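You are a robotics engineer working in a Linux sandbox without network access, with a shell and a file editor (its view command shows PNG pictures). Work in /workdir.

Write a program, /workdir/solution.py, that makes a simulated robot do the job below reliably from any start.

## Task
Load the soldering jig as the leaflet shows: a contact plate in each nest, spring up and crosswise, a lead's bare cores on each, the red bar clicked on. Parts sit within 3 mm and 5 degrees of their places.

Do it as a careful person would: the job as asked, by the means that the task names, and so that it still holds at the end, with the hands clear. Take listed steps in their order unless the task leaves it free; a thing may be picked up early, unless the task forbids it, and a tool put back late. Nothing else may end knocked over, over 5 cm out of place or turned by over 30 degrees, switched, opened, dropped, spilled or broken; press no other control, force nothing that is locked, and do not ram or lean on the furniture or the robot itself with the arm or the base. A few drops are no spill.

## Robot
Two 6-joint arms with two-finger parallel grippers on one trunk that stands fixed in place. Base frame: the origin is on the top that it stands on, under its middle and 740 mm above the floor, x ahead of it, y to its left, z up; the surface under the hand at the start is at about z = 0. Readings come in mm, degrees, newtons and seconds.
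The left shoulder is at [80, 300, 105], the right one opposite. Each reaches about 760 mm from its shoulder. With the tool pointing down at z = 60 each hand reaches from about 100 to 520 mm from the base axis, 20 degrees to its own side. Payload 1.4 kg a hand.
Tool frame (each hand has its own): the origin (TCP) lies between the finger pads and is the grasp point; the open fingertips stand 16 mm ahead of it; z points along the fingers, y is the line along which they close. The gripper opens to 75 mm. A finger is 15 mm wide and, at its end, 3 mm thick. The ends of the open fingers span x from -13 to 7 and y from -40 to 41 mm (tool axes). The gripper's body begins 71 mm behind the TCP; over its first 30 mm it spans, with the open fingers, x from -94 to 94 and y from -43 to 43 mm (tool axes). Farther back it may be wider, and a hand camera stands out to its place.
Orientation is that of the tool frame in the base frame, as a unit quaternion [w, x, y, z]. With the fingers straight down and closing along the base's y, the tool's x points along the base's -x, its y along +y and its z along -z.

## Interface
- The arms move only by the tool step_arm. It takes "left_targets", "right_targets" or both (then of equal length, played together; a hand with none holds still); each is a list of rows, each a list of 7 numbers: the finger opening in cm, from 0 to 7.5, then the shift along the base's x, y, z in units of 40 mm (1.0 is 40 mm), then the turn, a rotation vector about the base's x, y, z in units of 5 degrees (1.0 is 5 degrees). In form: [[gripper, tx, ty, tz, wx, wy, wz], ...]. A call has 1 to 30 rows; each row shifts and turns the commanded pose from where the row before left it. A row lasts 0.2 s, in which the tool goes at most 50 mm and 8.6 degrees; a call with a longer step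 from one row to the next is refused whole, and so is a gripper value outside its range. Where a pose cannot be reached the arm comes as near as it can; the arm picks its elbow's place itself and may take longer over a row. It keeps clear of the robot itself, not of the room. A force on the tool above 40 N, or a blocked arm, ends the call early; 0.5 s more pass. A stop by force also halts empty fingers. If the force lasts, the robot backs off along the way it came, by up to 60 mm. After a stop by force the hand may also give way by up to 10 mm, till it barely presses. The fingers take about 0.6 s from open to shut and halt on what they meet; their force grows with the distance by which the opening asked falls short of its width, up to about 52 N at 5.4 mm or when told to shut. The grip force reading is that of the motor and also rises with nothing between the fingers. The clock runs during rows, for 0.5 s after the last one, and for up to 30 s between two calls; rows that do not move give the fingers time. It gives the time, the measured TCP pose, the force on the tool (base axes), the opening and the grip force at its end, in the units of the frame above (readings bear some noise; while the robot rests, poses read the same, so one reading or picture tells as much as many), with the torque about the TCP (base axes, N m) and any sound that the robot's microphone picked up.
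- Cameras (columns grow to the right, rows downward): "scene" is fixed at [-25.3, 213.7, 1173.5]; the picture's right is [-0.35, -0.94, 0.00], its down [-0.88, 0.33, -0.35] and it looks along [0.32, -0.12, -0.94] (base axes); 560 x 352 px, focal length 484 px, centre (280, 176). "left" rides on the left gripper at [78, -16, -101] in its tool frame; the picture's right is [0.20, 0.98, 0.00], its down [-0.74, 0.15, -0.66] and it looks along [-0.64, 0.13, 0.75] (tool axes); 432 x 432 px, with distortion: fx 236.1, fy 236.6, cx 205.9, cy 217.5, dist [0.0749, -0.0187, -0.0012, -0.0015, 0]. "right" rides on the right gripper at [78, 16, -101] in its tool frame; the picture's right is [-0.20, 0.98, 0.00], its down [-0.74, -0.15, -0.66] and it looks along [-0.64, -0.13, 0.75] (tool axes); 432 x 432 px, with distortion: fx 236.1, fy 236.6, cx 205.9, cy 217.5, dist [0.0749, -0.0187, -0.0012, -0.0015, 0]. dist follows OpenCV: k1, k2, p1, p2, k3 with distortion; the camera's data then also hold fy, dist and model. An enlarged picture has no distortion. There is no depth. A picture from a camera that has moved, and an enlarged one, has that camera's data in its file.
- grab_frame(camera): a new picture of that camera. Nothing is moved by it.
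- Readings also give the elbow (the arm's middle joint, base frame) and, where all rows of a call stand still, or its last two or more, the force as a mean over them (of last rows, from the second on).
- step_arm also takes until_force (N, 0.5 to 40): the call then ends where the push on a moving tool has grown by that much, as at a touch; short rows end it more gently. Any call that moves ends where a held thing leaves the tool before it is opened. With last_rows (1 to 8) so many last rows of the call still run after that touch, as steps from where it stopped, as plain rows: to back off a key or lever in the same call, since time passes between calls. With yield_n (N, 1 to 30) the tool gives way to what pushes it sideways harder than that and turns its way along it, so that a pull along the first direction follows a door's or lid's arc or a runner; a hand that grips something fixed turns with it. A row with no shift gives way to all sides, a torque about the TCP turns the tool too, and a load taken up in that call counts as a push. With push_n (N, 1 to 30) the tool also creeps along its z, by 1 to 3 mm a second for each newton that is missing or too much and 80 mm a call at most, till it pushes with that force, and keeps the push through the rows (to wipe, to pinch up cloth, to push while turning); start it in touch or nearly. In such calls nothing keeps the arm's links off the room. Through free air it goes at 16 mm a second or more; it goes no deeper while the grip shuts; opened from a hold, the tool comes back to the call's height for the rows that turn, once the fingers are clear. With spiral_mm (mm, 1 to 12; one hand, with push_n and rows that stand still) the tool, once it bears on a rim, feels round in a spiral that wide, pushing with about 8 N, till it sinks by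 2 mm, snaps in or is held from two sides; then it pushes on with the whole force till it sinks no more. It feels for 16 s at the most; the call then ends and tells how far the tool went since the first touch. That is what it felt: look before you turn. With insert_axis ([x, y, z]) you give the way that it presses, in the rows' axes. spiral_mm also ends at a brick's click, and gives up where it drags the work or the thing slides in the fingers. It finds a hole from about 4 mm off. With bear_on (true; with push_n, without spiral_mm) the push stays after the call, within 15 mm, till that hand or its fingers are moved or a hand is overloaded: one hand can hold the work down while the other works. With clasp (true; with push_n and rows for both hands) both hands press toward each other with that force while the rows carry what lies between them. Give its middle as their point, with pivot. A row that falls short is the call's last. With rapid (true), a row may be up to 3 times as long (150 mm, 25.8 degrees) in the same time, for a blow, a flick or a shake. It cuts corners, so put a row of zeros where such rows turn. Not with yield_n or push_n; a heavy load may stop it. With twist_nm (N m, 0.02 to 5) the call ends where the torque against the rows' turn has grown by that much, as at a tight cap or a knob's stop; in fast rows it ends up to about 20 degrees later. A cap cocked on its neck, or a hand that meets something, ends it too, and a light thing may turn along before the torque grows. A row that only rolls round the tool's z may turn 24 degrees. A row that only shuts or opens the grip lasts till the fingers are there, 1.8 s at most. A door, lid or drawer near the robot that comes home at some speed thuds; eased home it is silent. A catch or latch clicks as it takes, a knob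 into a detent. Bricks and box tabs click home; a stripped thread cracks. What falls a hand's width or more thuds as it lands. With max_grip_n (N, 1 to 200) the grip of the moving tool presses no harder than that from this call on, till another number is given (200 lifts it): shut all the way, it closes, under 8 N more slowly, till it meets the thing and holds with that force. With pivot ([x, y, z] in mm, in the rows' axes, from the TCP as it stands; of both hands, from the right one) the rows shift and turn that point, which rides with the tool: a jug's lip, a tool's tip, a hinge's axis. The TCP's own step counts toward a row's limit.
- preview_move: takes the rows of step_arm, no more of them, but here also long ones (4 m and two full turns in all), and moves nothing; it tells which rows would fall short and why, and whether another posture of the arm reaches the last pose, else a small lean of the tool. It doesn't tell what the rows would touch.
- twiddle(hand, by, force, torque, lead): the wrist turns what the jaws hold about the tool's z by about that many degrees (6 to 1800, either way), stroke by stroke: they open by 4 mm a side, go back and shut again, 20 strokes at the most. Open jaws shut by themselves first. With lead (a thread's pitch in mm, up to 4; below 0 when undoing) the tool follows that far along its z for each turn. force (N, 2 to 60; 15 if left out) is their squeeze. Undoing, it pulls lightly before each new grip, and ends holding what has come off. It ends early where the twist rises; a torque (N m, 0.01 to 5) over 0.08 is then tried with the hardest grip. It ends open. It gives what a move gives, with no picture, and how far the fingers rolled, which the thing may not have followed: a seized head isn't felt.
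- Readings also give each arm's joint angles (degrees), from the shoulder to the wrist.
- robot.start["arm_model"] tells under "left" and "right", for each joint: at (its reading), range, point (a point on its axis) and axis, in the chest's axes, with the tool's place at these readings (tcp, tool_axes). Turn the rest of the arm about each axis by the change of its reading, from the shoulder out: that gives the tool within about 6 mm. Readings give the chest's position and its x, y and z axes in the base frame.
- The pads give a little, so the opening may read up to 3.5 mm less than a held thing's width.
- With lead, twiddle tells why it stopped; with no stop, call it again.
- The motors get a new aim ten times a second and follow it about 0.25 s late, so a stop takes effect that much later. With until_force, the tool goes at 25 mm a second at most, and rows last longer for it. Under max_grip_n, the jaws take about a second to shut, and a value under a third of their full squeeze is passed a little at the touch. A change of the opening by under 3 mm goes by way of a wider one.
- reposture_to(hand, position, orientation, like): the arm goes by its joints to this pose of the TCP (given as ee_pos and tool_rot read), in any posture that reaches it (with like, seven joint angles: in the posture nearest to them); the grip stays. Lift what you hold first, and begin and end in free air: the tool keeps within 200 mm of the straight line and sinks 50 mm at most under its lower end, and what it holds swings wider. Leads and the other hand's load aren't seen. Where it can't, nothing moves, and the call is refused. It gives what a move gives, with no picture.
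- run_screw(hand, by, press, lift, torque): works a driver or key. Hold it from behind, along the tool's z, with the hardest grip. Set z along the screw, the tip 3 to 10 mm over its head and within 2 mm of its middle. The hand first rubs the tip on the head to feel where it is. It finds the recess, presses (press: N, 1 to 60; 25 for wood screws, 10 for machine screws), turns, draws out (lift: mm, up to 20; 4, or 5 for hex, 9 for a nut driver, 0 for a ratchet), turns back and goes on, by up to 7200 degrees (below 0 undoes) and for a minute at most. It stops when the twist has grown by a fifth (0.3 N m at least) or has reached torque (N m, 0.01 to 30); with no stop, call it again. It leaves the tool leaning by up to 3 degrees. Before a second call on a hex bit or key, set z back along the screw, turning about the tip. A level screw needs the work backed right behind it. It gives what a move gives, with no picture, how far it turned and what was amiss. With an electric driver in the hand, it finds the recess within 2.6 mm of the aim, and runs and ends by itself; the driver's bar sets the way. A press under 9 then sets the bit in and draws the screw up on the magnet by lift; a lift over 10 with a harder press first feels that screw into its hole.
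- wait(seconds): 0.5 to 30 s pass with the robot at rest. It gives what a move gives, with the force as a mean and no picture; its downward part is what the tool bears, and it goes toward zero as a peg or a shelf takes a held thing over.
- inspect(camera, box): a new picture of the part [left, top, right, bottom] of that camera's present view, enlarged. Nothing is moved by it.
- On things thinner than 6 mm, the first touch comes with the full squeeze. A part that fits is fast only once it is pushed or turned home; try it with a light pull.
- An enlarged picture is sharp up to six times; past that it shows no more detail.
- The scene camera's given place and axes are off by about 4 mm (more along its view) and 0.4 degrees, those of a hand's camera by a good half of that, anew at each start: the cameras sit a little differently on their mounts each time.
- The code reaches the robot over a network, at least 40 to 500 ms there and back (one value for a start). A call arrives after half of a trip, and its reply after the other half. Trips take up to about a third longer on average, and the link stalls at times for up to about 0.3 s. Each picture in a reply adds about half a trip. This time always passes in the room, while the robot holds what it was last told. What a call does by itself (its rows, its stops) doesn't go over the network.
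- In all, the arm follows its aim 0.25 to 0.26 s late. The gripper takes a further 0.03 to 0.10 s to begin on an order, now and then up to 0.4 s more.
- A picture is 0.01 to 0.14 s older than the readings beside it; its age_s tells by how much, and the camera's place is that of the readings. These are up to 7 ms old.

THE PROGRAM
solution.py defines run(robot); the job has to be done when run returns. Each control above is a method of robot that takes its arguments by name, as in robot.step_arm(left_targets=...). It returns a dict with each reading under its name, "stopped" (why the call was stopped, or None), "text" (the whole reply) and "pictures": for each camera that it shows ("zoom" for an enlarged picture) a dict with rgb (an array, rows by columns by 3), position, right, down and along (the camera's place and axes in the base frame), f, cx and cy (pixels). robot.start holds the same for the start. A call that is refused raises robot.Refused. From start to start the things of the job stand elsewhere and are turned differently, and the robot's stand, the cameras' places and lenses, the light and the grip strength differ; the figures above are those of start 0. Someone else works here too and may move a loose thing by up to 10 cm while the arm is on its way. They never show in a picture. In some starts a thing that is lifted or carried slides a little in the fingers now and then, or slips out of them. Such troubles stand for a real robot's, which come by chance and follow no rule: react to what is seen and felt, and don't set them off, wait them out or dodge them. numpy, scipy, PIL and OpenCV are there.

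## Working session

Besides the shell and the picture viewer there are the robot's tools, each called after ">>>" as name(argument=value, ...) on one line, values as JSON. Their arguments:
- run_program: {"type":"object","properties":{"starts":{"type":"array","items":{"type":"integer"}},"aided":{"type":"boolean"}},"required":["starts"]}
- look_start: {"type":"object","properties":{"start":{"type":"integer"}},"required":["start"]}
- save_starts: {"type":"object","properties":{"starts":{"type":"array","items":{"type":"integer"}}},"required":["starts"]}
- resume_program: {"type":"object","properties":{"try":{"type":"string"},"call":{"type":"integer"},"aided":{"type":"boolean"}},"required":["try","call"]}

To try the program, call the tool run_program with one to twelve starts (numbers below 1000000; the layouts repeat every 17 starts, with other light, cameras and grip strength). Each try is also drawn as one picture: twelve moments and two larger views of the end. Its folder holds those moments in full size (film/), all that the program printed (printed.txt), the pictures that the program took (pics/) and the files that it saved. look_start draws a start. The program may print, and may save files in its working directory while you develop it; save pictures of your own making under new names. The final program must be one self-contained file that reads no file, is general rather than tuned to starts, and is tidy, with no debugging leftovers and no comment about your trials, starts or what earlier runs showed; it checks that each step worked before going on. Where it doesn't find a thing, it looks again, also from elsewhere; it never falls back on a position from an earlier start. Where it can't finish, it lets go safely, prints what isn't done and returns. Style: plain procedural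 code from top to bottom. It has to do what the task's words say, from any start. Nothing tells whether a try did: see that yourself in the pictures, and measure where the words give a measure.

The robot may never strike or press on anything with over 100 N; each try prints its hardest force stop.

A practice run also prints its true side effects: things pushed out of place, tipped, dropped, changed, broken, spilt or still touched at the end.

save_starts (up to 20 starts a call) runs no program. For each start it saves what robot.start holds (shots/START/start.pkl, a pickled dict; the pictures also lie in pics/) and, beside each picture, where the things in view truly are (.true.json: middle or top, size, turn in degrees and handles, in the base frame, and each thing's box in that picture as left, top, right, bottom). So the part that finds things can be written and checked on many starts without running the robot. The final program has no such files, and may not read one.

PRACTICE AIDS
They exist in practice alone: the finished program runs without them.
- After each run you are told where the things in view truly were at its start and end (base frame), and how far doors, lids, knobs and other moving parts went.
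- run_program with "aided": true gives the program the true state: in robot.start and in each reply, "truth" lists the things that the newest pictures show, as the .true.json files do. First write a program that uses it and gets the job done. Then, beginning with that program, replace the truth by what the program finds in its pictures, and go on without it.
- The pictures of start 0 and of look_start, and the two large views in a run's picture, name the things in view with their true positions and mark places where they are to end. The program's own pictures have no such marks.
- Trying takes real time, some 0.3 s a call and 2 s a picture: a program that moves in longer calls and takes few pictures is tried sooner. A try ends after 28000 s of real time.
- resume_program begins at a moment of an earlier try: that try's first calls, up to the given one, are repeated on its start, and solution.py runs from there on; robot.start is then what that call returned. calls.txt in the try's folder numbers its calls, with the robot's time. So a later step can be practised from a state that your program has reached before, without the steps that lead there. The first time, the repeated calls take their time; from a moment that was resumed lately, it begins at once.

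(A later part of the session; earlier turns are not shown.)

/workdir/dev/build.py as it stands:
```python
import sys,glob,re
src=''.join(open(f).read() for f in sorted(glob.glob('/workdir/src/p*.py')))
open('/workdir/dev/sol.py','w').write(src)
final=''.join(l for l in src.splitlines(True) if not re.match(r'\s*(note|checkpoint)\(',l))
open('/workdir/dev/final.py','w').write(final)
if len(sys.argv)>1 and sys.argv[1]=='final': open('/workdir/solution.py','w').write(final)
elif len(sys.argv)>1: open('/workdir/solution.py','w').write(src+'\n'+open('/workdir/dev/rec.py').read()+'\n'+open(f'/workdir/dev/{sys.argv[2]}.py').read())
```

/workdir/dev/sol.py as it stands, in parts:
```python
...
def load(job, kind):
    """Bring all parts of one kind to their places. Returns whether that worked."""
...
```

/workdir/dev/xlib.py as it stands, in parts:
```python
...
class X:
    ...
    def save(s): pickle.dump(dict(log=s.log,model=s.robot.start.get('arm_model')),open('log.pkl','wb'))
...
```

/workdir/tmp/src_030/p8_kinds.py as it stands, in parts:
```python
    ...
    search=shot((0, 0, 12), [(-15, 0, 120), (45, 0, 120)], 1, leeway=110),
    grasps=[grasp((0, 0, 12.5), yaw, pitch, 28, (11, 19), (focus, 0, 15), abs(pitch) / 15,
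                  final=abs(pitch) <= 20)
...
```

```bash
cd /workdir && sed -i 's/grasps=\[grasp((0, 0, 12.5), yaw, pitch, 28/grasps=[grasp((0, 0, 15.5), yaw, pitch, 28/' src/p8_kinds.py && grep -n "15.5" src/p8_kinds.py && python3 dev/build.py final && python3 dev/lint.py | grep -v shadows; sed -n '/^def swing_pose/,/^# Finding the parts/p' solution.py; grep -n "note\|checkpoint\|truth\|open(" solution.py; wc -l solution.py; awk 'length>100' solution.py | wc -l
```

```text
94:    grasps=[grasp((0, 0, 15.5), yaw, pitch, 28, (11, 19), (focus, 0, 15), abs(pitch) / 15,
unused globals set()
unused local fingertip_shape {'eye'}
fields never read {None}
long [] lines 1940
def swing_pose(arm, bearing, radius, height, pitch=0.0, turn=0.0):
    """Tool pose by its bearing (outward of straight ahead) and distance from the shoulder. The
    camera looks away from the shoulder, but for the turn."""
    angle = np.radians(bearing * arm.outward)
    point = arm.points[0] * (1, 1, 0) + (radius * np.cos(angle), radius * np.sin(angle), height)
    return stand(arm) @ hand_pose(point, (bearing + turn) * arm.outward, pitch)


def find_fingertips(arm):
    """Correct the camera's place on the hand by where it shows the open fingers, against the
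    clearest of a few backgrounds."""
    best, camera = 0.25, arm.camera
    for bearing in (0, 45, 20):
        send(arm, [solve(arm, swing_pose(arm, bearing, 225, 135))[0]], WIDE_OPEN)
        view = look(arm, point_of(tool_pose(arm), (0, 0, 5)), 2.2)
        view.free[:] = 1
        result = fit([view], fingertip_shape, tool_pose(arm), spread_of(3, 0.15), 0.3, tries=5)
        if result.share > best:
            best, camera = result.share, inverse(result.pose) @ view.pose
    arm.camera = camera


def first_look(job):
    """Look round with the hands drawn in. Finds the fingertips and, roughly, the jig."""
    for arm in job.arms:
        find_fingertips(arm)
    for pitch, radius, height in ((0, 225, 135), (20, 300, 160)):
        for arm in job.arms:
            for bearing in (-58, -20, 18, 55):
                send(arm, [solve(arm, swing_pose(arm, bearing, radius, height, pitch))[0]], 0)
                job.views.append(look(arm))
        score, jig = rough_jig(job.views)
        if score > 0.12:
            for arm in job.arms:
                arm.base = inverse(jig) @ arm.base
            return True
    return False


def calibrate(job, arm):
    """Learn an arm's errors by looking at the jig from varied postures. Returns whether it was
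    seen often enough."""
    take_turn(job, arm)
    count = 1500
    points = RANDOM.uniform((-230, -300, 95), (90, 300, 150), (count, 3))
    poses = (pose(points, np.outer(RANDOM.uniform(-150, 150, count), (0, 0, 1)))
             @ pose(turn=np.outer(180 - RANDOM.uniform(-25, 30, count), (0, 1, 0)))
             @ pose(turn=np.outer(RANDOM.uniform(-15, 15, count), (1, 0, 0))))
    q, usable = solve(arm, poses)
    usable &= clearance(arm, q, obstacles(job)) > 45
    shown = usable * in_sight(arm, poses, JIG_EDGES[:, :3])
    options = q[np.argsort(-shown)[:max(12, min(120, (shown > 190).sum()))]]
    goal, views = options[0], []
    for _ in range(7):
        travel(job, arm, goal)
        views.append(look(arm))
        apart = (options[:, None] - [view.q for view in views]) * (1, 1, 1, 1, 1, 0.4)
        goal = options[np.linalg.norm(apart, axis=-1).min(1).argmax()]
    learn_from(views)
    job.views += views
    for view in job.views:
        place_view(view)
    return len(arm.sightings) >= 5


# Arcs of views round a shoulder: radius, height, pitch and turn of the hand, and its bearings.
SURVEY = ((215, 135, 0, -80, [25]), (215, 135, 0, 0, [60, 20, -20, -58]), (215, 135, 0, 80, [-25]),
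          (345, 125, 0, 0, [-66, -40, -14, 12, 38, 64]), (440, 125, 20, 0, [46, 20, -6, -30, -54]))


def survey(job, offset=0.0):
    """Photograph the table within reach of both arms; offset varies the viewpoints."""
    views = []
    for arm in job.arms:
        take_turn(job, arm)
        set_fingers(arm, 0)
        room = obstacles(job)
        for radius, height, pitch, turn, bearings in SURVEY:
            for bearing in bearings:
                hand = swing_pose(arm, bearing + offset * 12, radius + abs(offset) * 15, height,
                                  pitch, turn or offset * 25)
                q, usable = solve(arm, hand)
                if usable and clearance(arm, q, room) > 25 and travel(job, arm, q):
                    views.append(look(arm))
    return views


def new_job(robot):
    """The arms, the parts found so far, the maps of the table and what has been heard."""
    sounds, fixed = [], fixed_heights()
    return SimpleNamespace(
        arms=[new_arm(robot, side, sounds) for side in ("left", "right")], things=[], views=[],
        fixed=fixed, far=widened(fixed, 46), boards=0 * fixed, unseen=None, sounds=sounds)


def set_up(job):
    """Find the jig and correct both arms by it. Returns whether that worked."""
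    return first_look(job) and all(calibrate(job, arm) or calibrate(job, arm) for arm in job.arms)


# ---------------------------------------------------------------------------------------------
# Finding the parts
1940 solution.py
0
```

```bash
cd /workdir && cp -r src tmp/src_031 && cp solution.py tmp/final_031.py; du -sh runs; df -h /workdir | tail -1
```

```text
6.1G	runs
/dev/vda        252G  7.8G   74G  10% /
```

>>> run_program(starts=[153,154,155,156,157,158,159,160,161,162,163,164], aided=false)

```text
start 153: the program ran to its end; ended at 1249 s after 545 calls; force stops 0; side effects: none; picture: runs/031_start153/film.png
truly, at the start (base frame, mm): stripped lead middle [287.0, 460.0, 5.0], turned -38.0 degrees; riveted contact plate middle [503.0, -192.0, 7.0], turned 92.0 degrees; stripped lead middle [411.0, 379.0, 21.0], turned -74.0 degrees; riveted contact plate middle [229.0, -300.0, 7.0], turned 1.0 degrees; stripped lead middle [256.0, 30.0, 17.0], turned 177.0 degrees; riveted contact plate middle [386.0, -70.0, 19.0], turned 169.0 degrees; stripped lead middle [443.0, 43.0, 17.0], turned 2.0 degrees; riveted contact plate middle [427.0, -247.0, 25.0], turned 104.0 degrees; stripped lead middle [371.0, 254.0, 20.0], turned -84.0 degrees; clamp bar middle [438.0, -452.0, 14.0], turned -36.0 degrees; lead rack middle [423.0, 334.0, 11.0], turned -74.0 degrees; plate board middle [433.0, -242.0, 9.0], turned -90.0 degrees; plate board middle [320.0, -265.0, 9.0], turned -90.0 degrees; half-used wire spool middle [660.0, -400.0, 14.0], turned 110.0 degrees; taped grommet carton middle [650.0, 500.0, 43.0], turned -94.0 degrees; shut rosin tin middle [630.0, -510.0, 11.0], turned -65.0 degrees
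truly, at the end (base frame, mm): riveted contact plate middle [496.0, 50.0, 29.0], turned -180.0 degrees; stripped lead middle [366.0, 100.0, 27.0], turned -90.0 degrees; riveted contact plate middle [496.0, -101.0, 29.0], turned 180.0 degrees; stripped lead middle [366.0, 50.0, 27.0], turned -90.0 degrees; riveted contact plate middle [495.0, -50.0, 29.0], turned 179.0 degrees; stripped lead middle [366.0, 0.0, 27.0], turned -90.0 degrees; riveted contact plate middle [496.0, 100.0, 29.0], turned 180.0 degrees; stripped lead middle [366.0, -100.0, 27.0], turned -90.0 degrees; riveted contact plate middle [496.0, 0.0, 29.0], turned -180.0 degrees; stripped lead middle [366.0, -50.0, 27.0], turned -90.0 degrees; clamp bar middle [399.0, 0.0, 45.0], turned 90.0 degrees; lead rack middle [423.0, 334.0, 11.0], turned -74.0 degrees; plate board middle [320.0, -265.0, 9.0], turned -90.0 degrees; plate board middle [433.0, -242.0, 9.0], turned -90.0 degrees; shut rosin tin middle [630.0, -510.0, 11.0], turned -65.0 degrees; taped grommet carton middle [650.0, 500.0, 43.0], turned -94.0 degrees
The jig is loaded and the bar has clicked on.

start 154: the program ran to its end; ended at 995 s after 557 calls; force stops 0; side effects: none; picture: runs/031_start154/film.png
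truly, at the start (base frame, mm): riveted contact plate middle [352.0, 183.0, 19.0], turned -148.0 degrees; stripped lead middle [432.0, 581.0, 5.0], turned -86.0 degrees; riveted contact plate middle [363.0, 91.0, 19.0], turned 86.0 degrees; stripped lead middle [378.0, 490.0, 21.0], turned -95.0 degrees; riveted contact plate middle [319.0, 23.0, 19.0], turned 54.0 degrees; stripped lead middle [374.0, 443.0, 21.0], turned -95.0 degrees; riveted contact plate middle [225.0, -123.0, 7.0], turned 136.0 degrees; stripped lead middle [312.0, 381.0, 21.0], turned 83.0 degrees; riveted contact plate middle [260.0, 27.0, 19.0], turned 155.0 degrees; stripped lead middle [272.0, 324.0, 8.0], turned -87.0 degrees; clamp bar middle [222.0, -201.0, 14.0], turned 180.0 degrees; lead rack middle [373.0, 443.0, 11.0], turned -95.0 degrees; plate board middle [420.0, -115.0, 9.0], turned -90.0 degrees; plate board middle [320.0, -115.0, 9.0], turned -90.0 degrees; shut rosin tin middle [630.0, -360.0, 11.0], turned -65.0 degrees; half-used wire spool middle [660.0, -250.0, 14.0], turned 110.0 degrees
truly, at the end (base frame, mm): riveted contact plate middle [496.0, 101.0, 29.0], turned 180.0 degrees; stripped lead middle [366.0, 250.0, 27.0], turned -90.0 degrees; riveted contact plate middle [495.0, 149.0, 29.0], turned -180.0 degrees; stripped lead middle [366.0, 100.0, 27.0], turned -90.0 degrees; riveted contact plate middle [496.0, 49.0, 29.0], turned -180.0 degrees; stripped lead middle [366.0, 50.0, 27.0], turned -90.0 degrees; riveted contact plate middle [496.0, 251.0, 29.0], turned 180.0 degrees; stripped lead middle [366.0, 150.0, 27.0], turned -90.0 degrees; riveted contact plate middle [496.0, 201.0, 29.0], turned -180.0 degrees; stripped lead middle [366.0, 200.0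, 27.0], turned -90.0 degrees; clamp bar middle [399.0, 150.0, 45.0], turned -90.0 degrees; lead rack middle [372.0, 444.0, 11.0], turned -95.0 degrees; plate board middle [320.0, -115.0, 9.0], turned -90.0 degrees
The jig is loaded and the bar has clicked on.

start 155: the program ran to its end; ended at 1167 s after 616 calls; force stops 0; side effects: none; picture: runs/031_start155/film.png
truly, at the start (base frame, mm): riveted contact plate middle [390.0, -122.0, 7.0], turned 15.0 degrees; stripped lead middle [366.0, 453.0, 21.0], turned -76.0 degrees; stripped lead middle [377.0, 408.0, 21.0], turned -76.0 degrees; stripped lead middle [389.0, 362.0, 21.0], turned -76.0 degrees; riveted contact plate middle [394.0, -398.0, 7.0], turned 28.0 degrees; stripped lead middle [382.0, 275.0, 5.0], turned -91.0 degrees; clamp bar middle [373.0, -348.0, 14.0], turned 0.0 degrees; plate board middle [370.0, -215.0, 9.0], turned -90.0 degrees; lead rack middle [377.0, 407.0, 11.0], turned -76.0 degrees; plate board middle [270.0, -215.0, 9.0], turned -90.0 degrees; half-used wire spool middle [610.0, -350.0, 14.0], turned 110.0 degrees; shut rosin tin middle [580.0, -460.0, 11.0], turned -65.0 degrees; leaflet middle [592.0, 34.0, 133.0], turned -92.0 degrees; taped grommet carton middle [600.0, 550.0, 43.0], turned -94.0 degrees
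truly, at the end (base frame, mm): stripped lead middle [316.0, -50.0, 27.0], turned -90.0 degrees; stripped lead middle [316.0, 100.0, 27.0], turned -90.0 degrees; stripped lead middle [316.0, 0.0, 27.0], turned -90.0 degrees; stripped lead middle [316.0, 50.0, 27.0], turned -90.0 degrees; stripped lead middle [316.0, 150.0, 27.0], turned -90.0 degrees; clamp bar middle [349.0, 50.0, 45.0], turned 90.0 degrees; lead rack middle [377.0, 408.0, 11.0], turned -76.0 degrees; plate board middle [270.0, -215.0, 9.0], turned -90.0 degrees; plate board middle [370.0, -215.0, 9.0], turned -90.0 degrees; shut rosin tin middle [580.0, -460.0, 11.0], turned -65.0 degrees; taped grommet carton middle [600.0, 550.0, 43.0], turned -94.0 degrees; half-used wire spool middle [610.0, -350.0, 14.0], turned 110.0 degrees
The jig is loaded and the bar has clicked on.

start 156: the program ran to its end; ended at 1079 s after 580 calls; force stops 0; side effects: none; picture: runs/031_start156/film.png
truly, at the start (base frame, mm): riveted contact plate middle [487.0, 53.0, 7.0], turned -161.0 degrees; stripped lead middle [341.0, 627.0, 21.0], turned -90.0 degrees; stripped lead middle [341.0, 701.0, 5.0], turned 92.0 degrees; riveted contact plate middle [280.0, -87.0, 7.0], turned 145.0 degrees; stripped lead middle [341.0, 533.0, 21.0], turned -90.0 degrees; riveted contact plate middle [393.0, 200.0, 19.0], turned -17.0 degrees; stripped lead middle [341.0, 486.0, 21.0], turned -90.0 degrees; riveted contact plate middle [355.0, 270.0, 19.0], turned -139.0 degrees; stripped lead middle [340.0, 439.0, 21.0], turned -90.0 degrees; clamp bar middle [278.0, -197.0, 14.0], turned 21.0 degrees; lead rack middle [340.0, 533.0, 11.0], turned -90.0 degrees; shut rosin tin middle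 [630.0, -260.0, 11.0], turned -65.0 degrees; plate board middle [388.0, -27.0, 9.0], turned -93.0 degrees; plate board middle [320.0, -15.0, 9.0], turned -90.0 degrees; half-used wire spool middle [660.0, -150.0, 14.0], turned 110.0 degrees
truly, at the end (base frame, mm): riveted contact plate middle [496.0, 151.0, 29.0], turned 180.0 degrees; stripped lead middle [366.0, 350.0, 27.0], turned -90.0 degrees; stripped lead middle [366.0, 300.0, 27.0], turned -90.0 degrees; riveted contact plate middle [496.0, 250.0, 29.0], turned 177.0 degrees; stripped lead middle [366.0, 250.0, 27.0], turned -90.0 degrees; riveted contact plate middle [495.0, 199.0, 29.0], turned 180.0 degrees; stripped lead middle [366.0, 200.0, 27.0], turned -90.0 degrees; riveted contact plate middle [496.0, 301.0, 29.0], turned 180.0 degrees; stripped lead middle [366.0, 150.0, 27.0], turned -90.0 degrees; clamp bar middle [399.0, 250.0, 45.0], turned -90.0 degrees; lead rack middle [340.0, 533.0, 11.0], turned -90.0 degrees
The jig is loaded and the bar has clicked on.

start 157: the program ran to its end; ended at 1137 s after 596 calls; force stops 0; side effects: none; picture: runs/031_start157/film.png
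truly, at the start (base frame, mm): riveted contact plate middle [380.0, 151.0, 19.0], turned 115.0 degrees; stripped lead middle [310.0, 660.0, 21.0], turned -88.0 degrees; riveted contact plate middle [408.0, -105.0, 14.0], turned -2.0 degrees; stripped lead middle [311.0, 613.0, 21.0], turned -88.0 degrees; riveted contact plate middle [262.0, -91.0, 7.0], turned -164.0 degrees; stripped lead middle [260.0, 725.0, 5.0], turned 83.0 degrees; riveted contact plate middle [349.0, 269.0, 19.0], turned -71.0 degrees; stripped lead middle [314.0, 519.0, 21.0], turned -88.0 degrees; riveted contact plate middle [479.0, -52.0, 7.0], turned 102.0 degrees; stripped lead middle [316.0, 472.0, 21.0], turned -88.0 degrees; clamp bar middle [373.0, -221.0, 14.0], turned -32.0 degrees; leaflet middle [638.0, 260.0, 133.0], turned -92.0 degrees; shut rosin tin middle [630.0, -260.0, 11.0], turned -65.0 degrees; lead rack middle [312.0, 566.0, 11.0], turned -88.0 degrees; plate board middle [423.0, -9.0, 9.0], turned -92.0 degrees; plate board middle [320.0, -15.0, 9.0], turned -90.0 degrees
truly, at the end (base frame, mm): riveted contact plate middle [495.0, 200.0, 29.0], turned 179.0 degrees; stripped lead middle [366.0, 250.0, 27.0], turned -90.0 degrees; riveted contact plate middle [496.0, 149.0, 29.0], turned 180.0 degrees; stripped lead middle [366.0, 350.0, 27.0], turned -90.0 degrees; riveted contact plate middle [496.0, 251.0, 29.0], turned 180.0 degrees; stripped lead middle [366.0, 300.0, 27.0], turned -90.0 degrees; riveted contact plate middle [496.0, 300.0, 29.0], turned -180.0 degrees; stripped lead middle [366.0, 200.0, 27.0], turned -90.0 degrees; riveted contact plate middle [495.0, 350.0, 29.0], turned -180.0 degrees; stripped lead middle [366.0, 150.0, 27.0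], turned -90.0 degrees; clamp bar middle [399.0, 250.0, 45.0], turned -90.0 degrees; lead rack middle [312.0, 565.0, 11.0], turned -88.0 degrees
The jig is loaded and the bar has clicked on.

start 158: the program ran to its end; ended at 1018 s after 544 calls; force stops 0; side effects: none; picture: runs/031_start158/film.png
truly, at the start (base frame, mm): riveted contact plate middle [241.0, 52.0, 7.0], turned -120.0 degrees; stripped lead middle [272.0, 741.0, 5.0], turned 105.0 degrees; riveted contact plate middle [372.0, -11.0, 7.0], turned 47.0 degrees; stripped lead middle [367.0, 619.0, 21.0], turned -97.0 degrees; riveted contact plate middle [470.0, 127.0, 19.0], turned 1.0 degrees; stripped lead middle [246.0, 296.0, 17.0], turned 169.0 degrees; riveted contact plate middle [453.0, 204.0, 19.0], turned 139.0 degrees; stripped lead middle [355.0, 525.0, 21.0], turned -97.0 degrees; riveted contact plate middle [421.0, 47.0, 7.0], turned -81.0 degrees; stripped lead middle [349.0, 479.0, 21.0], turned -97.0 degrees; clamp bar middle [225.0, -164.0, 14.0], turned -11.0 degrees; leaflet middle [635.0, 264.0, 133.0], turned -89.0 degrees; shut rosin tin middle [630.0, -260.0, 11.0], turned -65.0 degrees; plate board middle [428.0, -40.0, 9.0], turned -85.0 degrees; lead rack middle [360.0, 572.0, 11.0], turned -97.0 degrees; plate board middle [320.0, -15.0, 9.0], turned -90.0 degrees
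truly, at the end (base frame, mm): riveted contact plate middle [495.0, 351.0, 29.0], turned 180.0 degrees; stripped lead middle [366.0, 350.0, 27.0], turned -90.0 degrees; riveted contact plate middle [495.0, 299.0, 29.0], turned 180.0 degrees; stripped lead middle [366.0, 150.0, 27.0], turned -90.0 degrees; riveted contact plate middle [496.0, 149.0, 29.0], turned 180.0 degrees; stripped lead middle [366.0, 300.0, 27.0], turned -90.0 degrees; riveted contact plate middle [496.0, 199.0, 29.0], turned 180.0 degrees; stripped lead middle [366.0, 200.0, 27.0], turned -90.0 degrees; riveted contact plate middle [495.0, 251.0, 29.0], turned -180.0 degrees; stripped lead middle [366.0, 250.0, 27.0], turned -90.0 degrees; clamp bar middle [399.0, 250.0, 45.0], turned -90.0 degrees; lead rack middle [360.0, 572.0, 11.0], turned -97.0 degrees
The jig is loaded and the bar has clicked on.

start 159: the program ran to its end; ended at 1225 s after 639 calls; force stops 0; side effects: none; picture: runs/031_start159/film.png
truly, at the start (base frame, mm): riveted contact plate middle [402.0, -273.0, 7.0], turned -79.0 degrees; stripped lead middle [230.0, 394.0, 5.0], turned -57.0 degrees; riveted contact plate middle [328.0, -313.0, 5.0], turned 12.0 degrees; stripped lead middle [222.0, 73.0, 5.0], turned 91.0 degrees; riveted contact plate middle [191.0, -444.0, 12.0], turned 113.0 degrees; stripped lead middle [239.0, 212.0, 21.0], turned -94.0 degrees; riveted contact plate middle [288.0, -457.0, 7.0], turned -26.0 degrees; stripped lead middle [236.0, 166.0, 21.0], turned -94.0 degrees; riveted contact plate middle [292.0, -121.0, 19.0], turned 104.0 degrees; stripped lead middle [395.0, -63.0, 17.0], turned -3.0 degrees; clamp bar middle [321.0, -545.0, 14.0],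 turned 5.0 degrees; plate board middle [194.0, -384.0, 9.0], turned -92.0 degrees; lead rack middle [238.0, 212.0, 11.0], turned -94.0 degrees; taped grommet carton middle [600.0, 400.0, 43.0], turned -94.0 degrees; plate board middle [380.0, -375.0, 9.0], turned -86.0 degrees; shut rosin tin middle [580.0, -610.0, 11.0], turned -65.0 degrees
truly, at the end (base frame, mm): riveted contact plate middle [446.0, -99.0, 29.0], turned 180.0 degrees; stripped lead middle [316.0, 0.0, 27.0], turned -90.0 degrees; riveted contact plate middle [446.0, -50.0, 29.0], turned 180.0 degrees; stripped lead middle [316.0, -150.0, 27.0], turned -90.0 degrees; riveted contact plate middle [445.0, -150.0, 29.0], turned -180.0 degrees; stripped lead middle [316.0, -50.0, 27.0], turned -90.0 degrees; riveted contact plate middle [446.0, -200.0, 29.0], turned 180.0 degrees; stripped lead middle [316.0, -100.0, 27.0], turned -90.0 degrees; riveted contact plate middle [446.0, -1.0, 29.0], turned 180.0 degrees; stripped lead middle [316.0, -200.0, 27.0], turned -90.0 degrees; clamp bar middle [349.0, -100.0, 45.0], turned 90.0 degrees; plate board middle [194.0, -384.0, 9.0], turned -92.0 degrees; plate board middle [380.0, -375.0, 9.0], turned -86.0 degrees; lead rack middle [238.0, 212.0, 11.0], turned -94.0 degrees; taped grommet carton middle [600.0, 400.0, 43.0], turned -94.0 degrees; shut rosin tin middle [580.0, -610.0, 11.0], turned -65.0 degrees
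The jig is loaded and the bar has clicked on.

start 160: the program ran to its end; ended at 1203 s after 585 calls; force stops 0; side effects: none; picture: runs/031_start160/film.png
truly, at the start (base frame, mm): riveted contact plate middle [370.0, -17.0, 7.0], turned -71.0 degrees; stripped lead middle [291.0, 641.0, 5.0], turned -87.0 degrees; riveted contact plate middle [199.0, -157.0, 7.0], turned 19.0 degrees; stripped lead middle [292.0, 533.0, 21.0], turned -89.0 degrees; riveted contact plate middle [159.0, -86.0, 23.0], turned -165.0 degrees; stripped lead middle [293.0, 486.0, 21.0], turned -89.0 degrees; stripped lead middle [294.0, 439.0, 21.0], turned -89.0 degrees; riveted contact plate middle [288.0, 21.0, 7.0], turned -1.0 degrees; stripped lead middle [295.0, 392.0, 21.0], turned -89.0 degrees; clamp bar middle [326.0, -228.0, 14.0], turned 11.0 degrees; leaflet middle [593.0, 200.0, 133.0], turned -91.0 degrees; shut rosin tin middle [580.0, -310.0, 11.0], turned -65.0 degrees; plate board middle [404.0, -98.0, 9.0], turned -86.0 degrees; lead rack middle [292.0, 486.0, 11.0], turned -89.0 degrees; half-used wire spool middle [610.0, -200.0, 14.0], turned 110.0 degrees; plate board middle [153.0, -50.0, 9.0], turned -92.0 degrees
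truly, at the end (base frame, mm): riveted contact plate middle [445.0, 201.0, 29.0], turned -180.0 degrees; stripped lead middle [316.0, 250.0, 27.0], turned -90.0 degrees; stripped lead middle [316.0, 200.0, 27.0], turned -90.0 degrees; riveted contact plate middle [446.0, 100.0, 29.0], turned -180.0 degrees; stripped lead middle [316.0, 100.0, 27.0], turned -90.0 degrees; riveted contact plate middle [446.0, 149.0, 29.0], turned -180.0 degrees; stripped lead middle [316.0, 300.0, 27.0], turned -90.0 degrees; stripped lead middle [316.0, 150.0, 27.0], turned -90.0 degrees; clamp bar middle [349.0, 200.0, 45.0], turned -90.0 degrees; lead rack middle [292.0, 486.0, 11.0], turned -89.0 degrees; shut rosin tin middle [580.0, -310.0, 11.0], turned -65.0 degrees; taped grommet carton middle [600.0, 700.0, 43.0], turned -94.0 degrees
The jig is loaded and the bar has clicked on.

start 161: the program ran to its end; ended at 1050 s after 540 calls; force stops 0; side effects: none; picture: runs/031_start161/film.png
truly, at the start (base frame, mm): riveted contact plate middle [443.0, 194.0, 19.0], turned 139.0 degrees; stripped lead middle [322.0, 731.0, 5.0], turned -55.0 degrees; riveted contact plate middle [312.0, 124.0, 19.0], turned 4.0 degrees; stripped lead middle [306.0, 598.0, 21.0], turned -92.0 degrees; riveted contact plate middle [424.0, -227.0, 7.0], turned 72.0 degrees; stripped lead middle [305.0, 551.0, 21.0], turned -92.0 degrees; riveted contact plate middle [472.0, -4.0, 7.0], turned 113.0 degrees; stripped lead middle [303.0, 504.0, 21.0], turned -92.0 degrees; riveted contact plate middle [265.0, 76.0, 7.0], turned -9.0 degrees; stripped lead middle [372.0, 285.0, 17.0], turned 180.0 degrees; clamp bar middle [387.0, -145.0, 14.0], turned 10.0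 degrees; leaflet middle [640.0, 245.0, 133.0], turned -87.0 degrees; shut rosin tin middle [630.0, -260.0, 11.0], turned -65.0 degrees; lead rack middle [304.0, 551.0, 11.0], turned -92.0 degrees; plate board middle [420.0, -15.0, 9.0], turned -90.0 degrees; plate board middle [320.0, -15.0, 9.0], turned -90.0 degrees
truly, at the end (base frame, mm): riveted contact plate middle [496.0, 200.0, 29.0], turned -179.0 degrees; stripped lead middle [366.0, 250.0, 27.0], turned -90.0 degrees; stripped lead middle [366.0, 200.0, 27.0], turned -90.0 degrees; stripped lead middle [366.0, 150.0, 27.0], turned -90.0 degrees; stripped lead middle [366.0, 350.0, 27.0], turned -90.0 degrees; stripped lead middle [366.0, 300.0, 27.0], turned -90.0 degrees; clamp bar middle [399.0, 250.0, 45.0], turned -90.0 degrees; lead rack middle [304.0, 551.0, 11.0], turned -92.0 degrees
The jig is loaded and the bar has clicked on.

start 162: the program ran to its end; ended at 1174 s after 571 calls; force stops 0; side effects: none; picture: runs/031_start162/film.png
truly, at the start (base frame, mm): riveted contact plate middle [402.0, -123.0, 7.0], turned -145.0 degrees; stripped lead middle [357.0, 632.0, 21.0], turned -93.0 degrees; riveted contact plate middle [366.0, 261.0, 19.0], turned 147.0 degrees; stripped lead middle [355.0, 585.0, 21.0], turned -93.0 degrees; riveted contact plate middle [395.0, -30.0, 7.0], turned -92.0 degrees; stripped lead middle [287.0, 765.0, 5.0], turned 49.0 degrees; riveted contact plate middle [463.0, 198.0, 19.0], turned 57.0 degrees; stripped lead middle [350.0, 491.0, 21.0], turned -93.0 degrees; riveted contact plate middle [503.0, 2.0, 7.0], turned 173.0 degrees; stripped lead middle [278.0, 391.0, 16.0], turned 120.0 degrees; clamp bar middle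 [179.0, -227.0, 14.0], turned -88.0 degrees; leaflet middle [637.0, 275.0, 133.0], turned -91.0 degrees; shut rosin tin middle [630.0, -260.0, 11.0], turned -65.0 degrees; lead rack middle [352.0, 538.0, 11.0], turned -93.0 degrees; plate board middle [424.0, -1.0, 9.0], turned -74.0 degrees; plate board middle [320.0, -15.0, 9.0], turned -90.0 degrees
truly, at the end (base frame, mm): riveted contact plate middle [496.0, 151.0, 29.0], turned 180.0 degrees; stripped lead middle [366.0, 350.0, 27.0], turned -90.0 degrees; riveted contact plate middle [496.0, 199.0, 29.0], turned 180.0 degrees; stripped lead middle [366.0, 250.0, 27.0], turned -90.0 degrees; riveted contact plate middle [496.0, 250.0, 29.0], turned -180.0 degrees; stripped lead middle [366.0, 150.0, 27.0], turned -90.0 degrees; riveted contact plate middle [496.0, 349.0, 29.0], turned -180.0 degrees; stripped lead middle [366.0, 300.0, 27.0], turned -90.0 degrees; riveted contact plate middle [495.0, 301.0, 29.0], turned -180.0 degrees; stripped lead middle [366.0, 200.0, 27.0], turned -90.0 degrees; clamp bar middle [399.0, 250.0, 45.0], turned 90.0 degrees; lead rack middle [352.0, 538.0, 11.0], turned -93.0 degrees; leaflet middle [637.0, 275.0, 133.0], turned -91.0 degrees
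The jig is loaded and the bar has clicked on.

start 163: the program ran to its end; ended at 1058 s after 544 calls; force stops 0; side effects: none; picture: runs/031_start163/film.png
truly, at the start (base frame, mm): riveted contact plate middle [466.0, -168.0, 13.0], turned -178.0 degrees; stripped lead middle [140.0, 520.0, 5.0], turned 10.0 degrees; riveted contact plate middle [328.0, -295.0, 23.0], turned 41.0 degrees; stripped lead middle [256.0, 385.0, 21.0], turned -75.0 degrees; riveted contact plate middle [446.0, -275.0, 21.0], turned 140.0 degrees; stripped lead middle [268.0, 339.0, 21.0], turned -75.0 degrees; riveted contact plate middle [282.0, -340.0, 7.0], turned -102.0 degrees; stripped lead middle [280.0, 294.0, 21.0], turned -75.0 degrees; riveted contact plate middle [339.0, 22.0, 19.0], turned 1.0 degrees; stripped lead middle [208.0, 25.0, 17.0], turned -177.0 degrees; clamp bar middle [299.0, -411.0, 14.0], turned -178.0 degrees; plate board middle [428.0, -267.0, 9.0], turned -68.0 degrees; plate board middle [320.0, -306.0, 9.0], turned -92.0 degrees; lead rack middle [268.0, 339.0, 11.0], turned -75.0 degrees; half-used wire spool middle [610.0, -400.0, 14.0], turned 110.0 degrees; taped grommet carton middle [600.0, 500.0, 43.0], turned -94.0 degrees
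truly, at the end (base frame, mm): riveted contact plate middle [446.0, 101.0, 29.0], turned -180.0 degrees; stripped lead middle [316.0, 50.0, 27.0], turned -90.0 degrees; stripped lead middle [316.0, -50.0, 27.0], turned -90.0 degrees; stripped lead middle [316.0, 0.0, 27.0], turned -90.0 degrees; riveted contact plate middle [446.0, -99.0, 29.0], turned 180.0 degrees; stripped lead middle [316.0, -100.0, 27.0], turned -90.0 degrees; stripped lead middle [316.0, 100.0, 27.0], turned -90.0 degrees; clamp bar middle [349.0, 0.0, 45.0], turned -90.0 degrees; lead rack middle [268.0, 339.0, 11.0], turned -75.0 degrees; plate board middle [320.0, -306.0, 9.0], turned -92.0 degrees; plate board middle [428.0, -267.0, 9.0], turned -68.0 degrees; shut rosin tin middle [580.0, -510.0, 11.0], turned -65.0 degrees; taped grommet carton middle [600.0, 500.0, 43.0], turned -94.0 degrees
The jig is loaded and the bar has clicked on.

start 164: the program ran to its end; ended at 1141 s after 556 calls; force stops 0; side effects: none; picture: runs/031_start164/film.png
truly, at the start (base frame, mm): riveted contact plate middle [439.0, -179.0, 7.0], turned -48.0 degrees; stripped lead middle [321.0, 540.0, 5.0], turned -70.0 degrees; riveted contact plate middle [459.0, -81.0, 19.0], turned -63.0 degrees; stripped lead middle [354.0, 393.0, 21.0], turned -87.0 degrees; riveted contact plate middle [184.0, -204.0, 7.0], turned 118.0 degrees; stripped lead middle [357.0, 346.0, 21.0], turned -87.0 degrees; riveted contact plate middle [220.0, -261.0, 7.0], turned 31.0 degrees; stripped lead middle [283.0, 260.0, 19.0], turned -68.0 degrees; riveted contact plate middle [315.0, -203.0, 7.0], turned 114.0 degrees; stripped lead middle [272.0, 50.0, 17.0], turned -4.0 degrees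; clamp bar middle [252.0, -407.0, 14.0], turned -167.0 degrees; lead rack middle [356.0, 346.0, 11.0], turned -87.0 degrees; plate board middle [349.0, -246.0, 9.0], turned -93.0 degrees; plate board middle [270.0, -215.0, 9.0], turned -90.0 degrees; half-used wire spool middle [610.0, -350.0, 14.0], turned 110.0 degrees; shut rosin tin middle [580.0, -460.0, 11.0], turned -65.0 degrees
truly, at the end (base frame, mm): stripped lead middle [316.0, 150.0, 27.0], turned -90.0 degrees; stripped lead middle [316.0, 50.0, 27.0], turned -90.0 degrees; riveted contact plate middle [446.0, 101.0, 29.0], turned -180.0 degrees; stripped lead middle [316.0, 100.0, 27.0], turned -90.0 degrees; stripped lead middle [316.0, 0.0, 27.0], turned -90.0 degrees; stripped lead middle [316.0, -50.0, 27.0], turned -90.0 degrees; clamp bar middle [349.0, 50.0, 45.0], turned -90.0 degrees; lead rack middle [356.0, 346.0, 11.0], turned -87.0 degrees; plate board middle [349.0, -246.0, 9.0], turned -93.0 degrees; plate board middle [270.0, -215.0, 9.0], turned -90.0 degrees; shut rosin tin middle [580.0, -460.0, 11.0], turned -65.0 degrees; taped grommet carton middle [600.0, 550.0, 43.0], turned -94.0 degrees; half-used wire spool middle [610.0, -350.0, 14.0], turned 110.0 degrees
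The jig is loaded and the bar has clicked on.
```

```bash
cd /workdir; ls runs/031_start155 runs/031_start155/film; ls runs/031_start155/pics | tail -44; tail -30 runs/031_start155/calls.txt | cut -c1-160
```

```text
runs/031_start155:
calls.txt
film
film.png
pics
printed.txt
solution.py

runs/031_start155/film:
00_0s.png
01_35s.png
02_81s.png
03_106s.png
04_166s.png
05_252s.png
06_370s.png
07_515s.png
08_727s.png
09_850s.png
10_1002s.png
11_1167s.png
633_zoom.json
633_zoom.png
634_zoom.json
634_zoom.png
637_zoom.json
637_zoom.png
638_zoom.json
638_zoom.png
640_zoom.json
640_zoom.png
641_zoom.json
641_zoom.png
644_zoom.json
644_zoom.png
645_zoom.json
645_zoom.png
647_zoom.json
647_zoom.png
648_zoom.json
648_zoom.png
651_zoom.json
651_zoom.png
652_zoom.json
652_zoom.png
654_zoom.json
654_zoom.png
655_zoom.json
655_zoom.png
658_zoom.json
658_zoom.png
659_zoom.json
659_zoom.png
661_zoom.json
661_zoom.png
662_zoom.json
662_zoom.png
664_zoom.json
664_zoom.png
665_zoom.json
665_zoom.png
667_zoom.json
667_zoom.png
668_zoom.json
668_zoom.png
587 1116.7 s inspect
588 1121.5 s step_arm
589 1124.7 s step_arm
590 1124.8 s inspect
591 1125.0 s inspect
592 1126.9 s step_arm
593 1127.0 s inspect
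594 1127.2 s inspect
595 1131.5 s step_arm
596 1137.2 s step_arm
597 1137.2 s inspect
598 1137.5 s inspect
599 1140.1 s step_arm
600 1140.2 s inspect
601 1140.4 s inspect
602 1146.0 s step_arm
603 1150.5 s step_arm
604 1150.5 s inspect
605 1150.8 s inspect
606 1153.2 s step_arm
607 1153.3 s inspect
608 1153.5 s inspect
609 1155.7 s step_arm
610 1155.7 s inspect
611 1156.0 s inspect
612 1158.2 s step_arm
613 1158.3 s inspect
614 1158.5 s inspect
615 1164.0 s step_arm
616 1166.6 s wait
```

View /workdir/runs/031_start155/film.png

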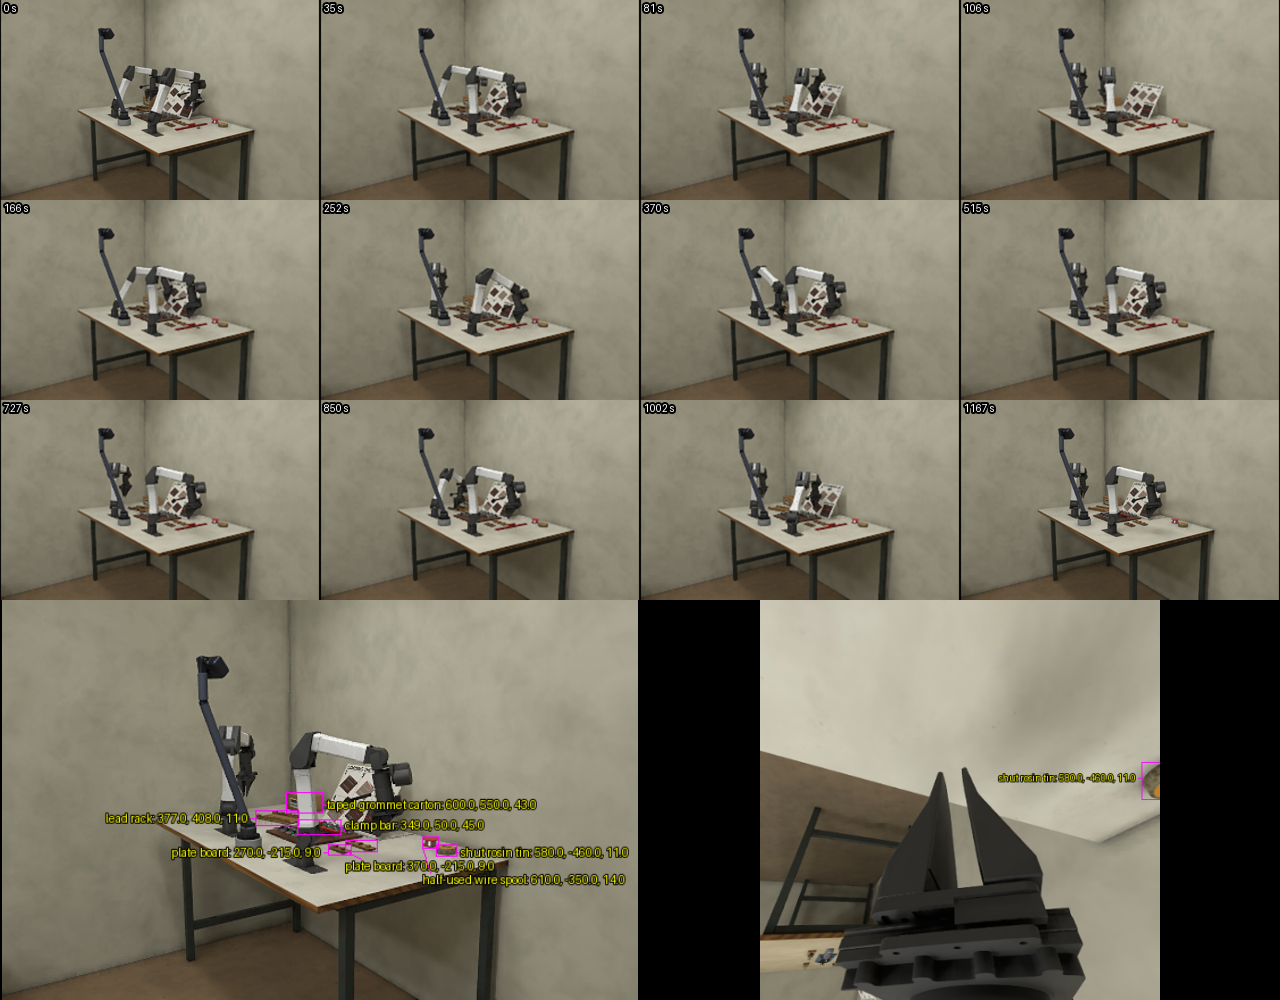

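```bash
cd /workdir && cat > dev/last.py <<'E'
# last.py run starts... : the final close-ups (after the click) of each try -> tmp/m.png
import sys,glob,json,re,os
import numpy as np
from PIL import Image,ImageDraw
run=sys.argv[1]; S=200; rows=[]
for s in sys.argv[2:]:
    fs=sorted(glob.glob(f'/workdir/runs/{run}_start{s}/pics/*_zoom.json'),key=lambda f:int(os.path.basename(f).split('_')[0]))
    close=[(f,json.load(open(f))['f']) for f in fs[-44:]]
    z=[(f,fo) for f,fo in close if fo>900][-5:]   # 4x = plates
    row=Image.new('RGB',(S*5,S))
    for k,(f,fo) in enumerate(z):
        im=Image.open(f[:-5]+'.png').convert('RGB').crop((66,66,366,366)).resize((S,S),Image.LANCZOS)
        ImageDraw.Draw(im).text((3,3),f'{s} {os.path.basename(f)[:3]}',fill='yellow'); row.paste(im,(k*S,0))
    rows.append(np.array(row))
Image.fromarray(np.vstack(rows)).save('/workdir/tmp/m.png')
E
python3 dev/last.py 031 155 156 160 161 163 164
```

```text
(no output)
```

View /workdir/tmp/m.png

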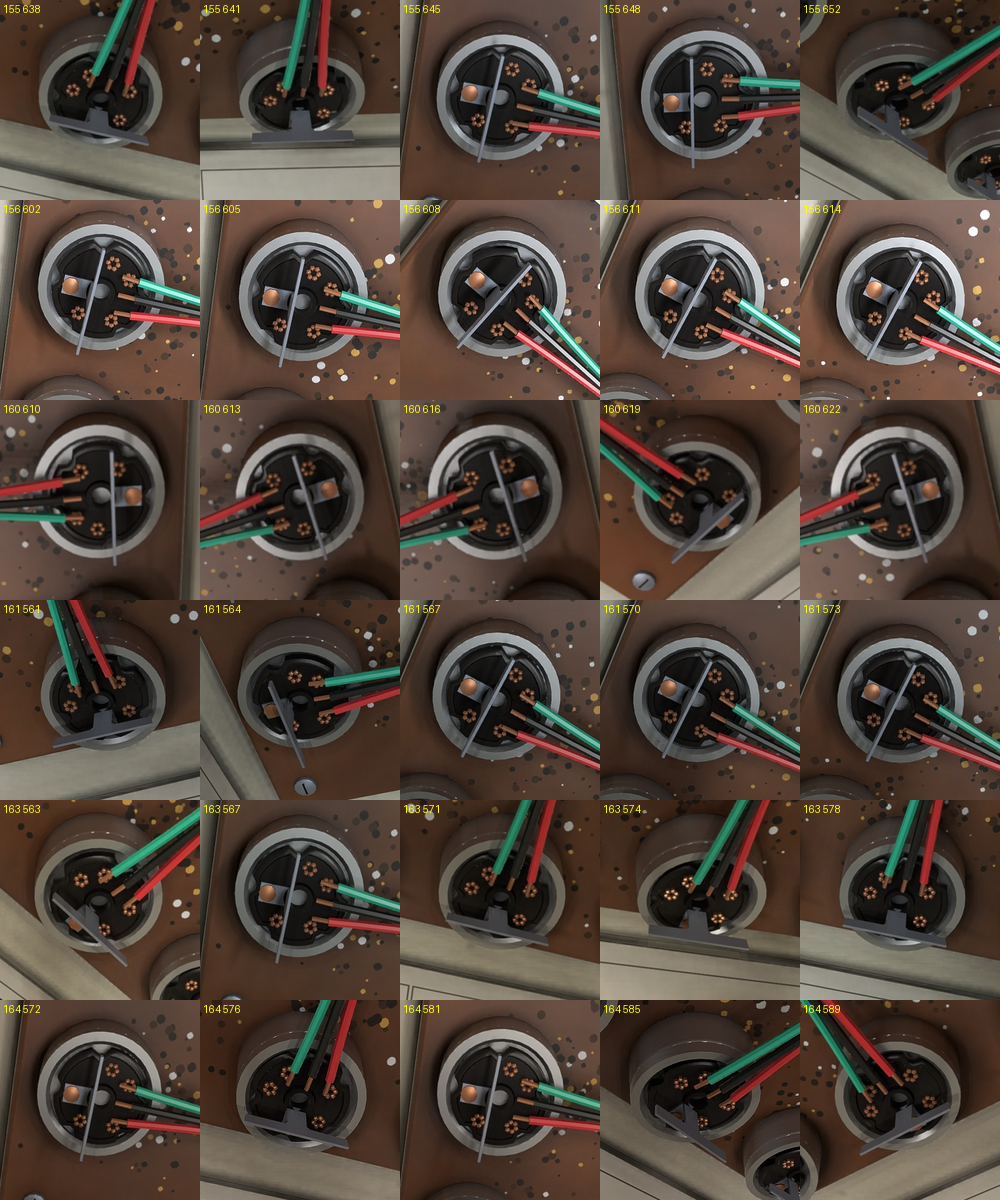

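```bash
cd /workdir; cmp solution.py tmp/final_031.py && echo same
```

```text
same
```

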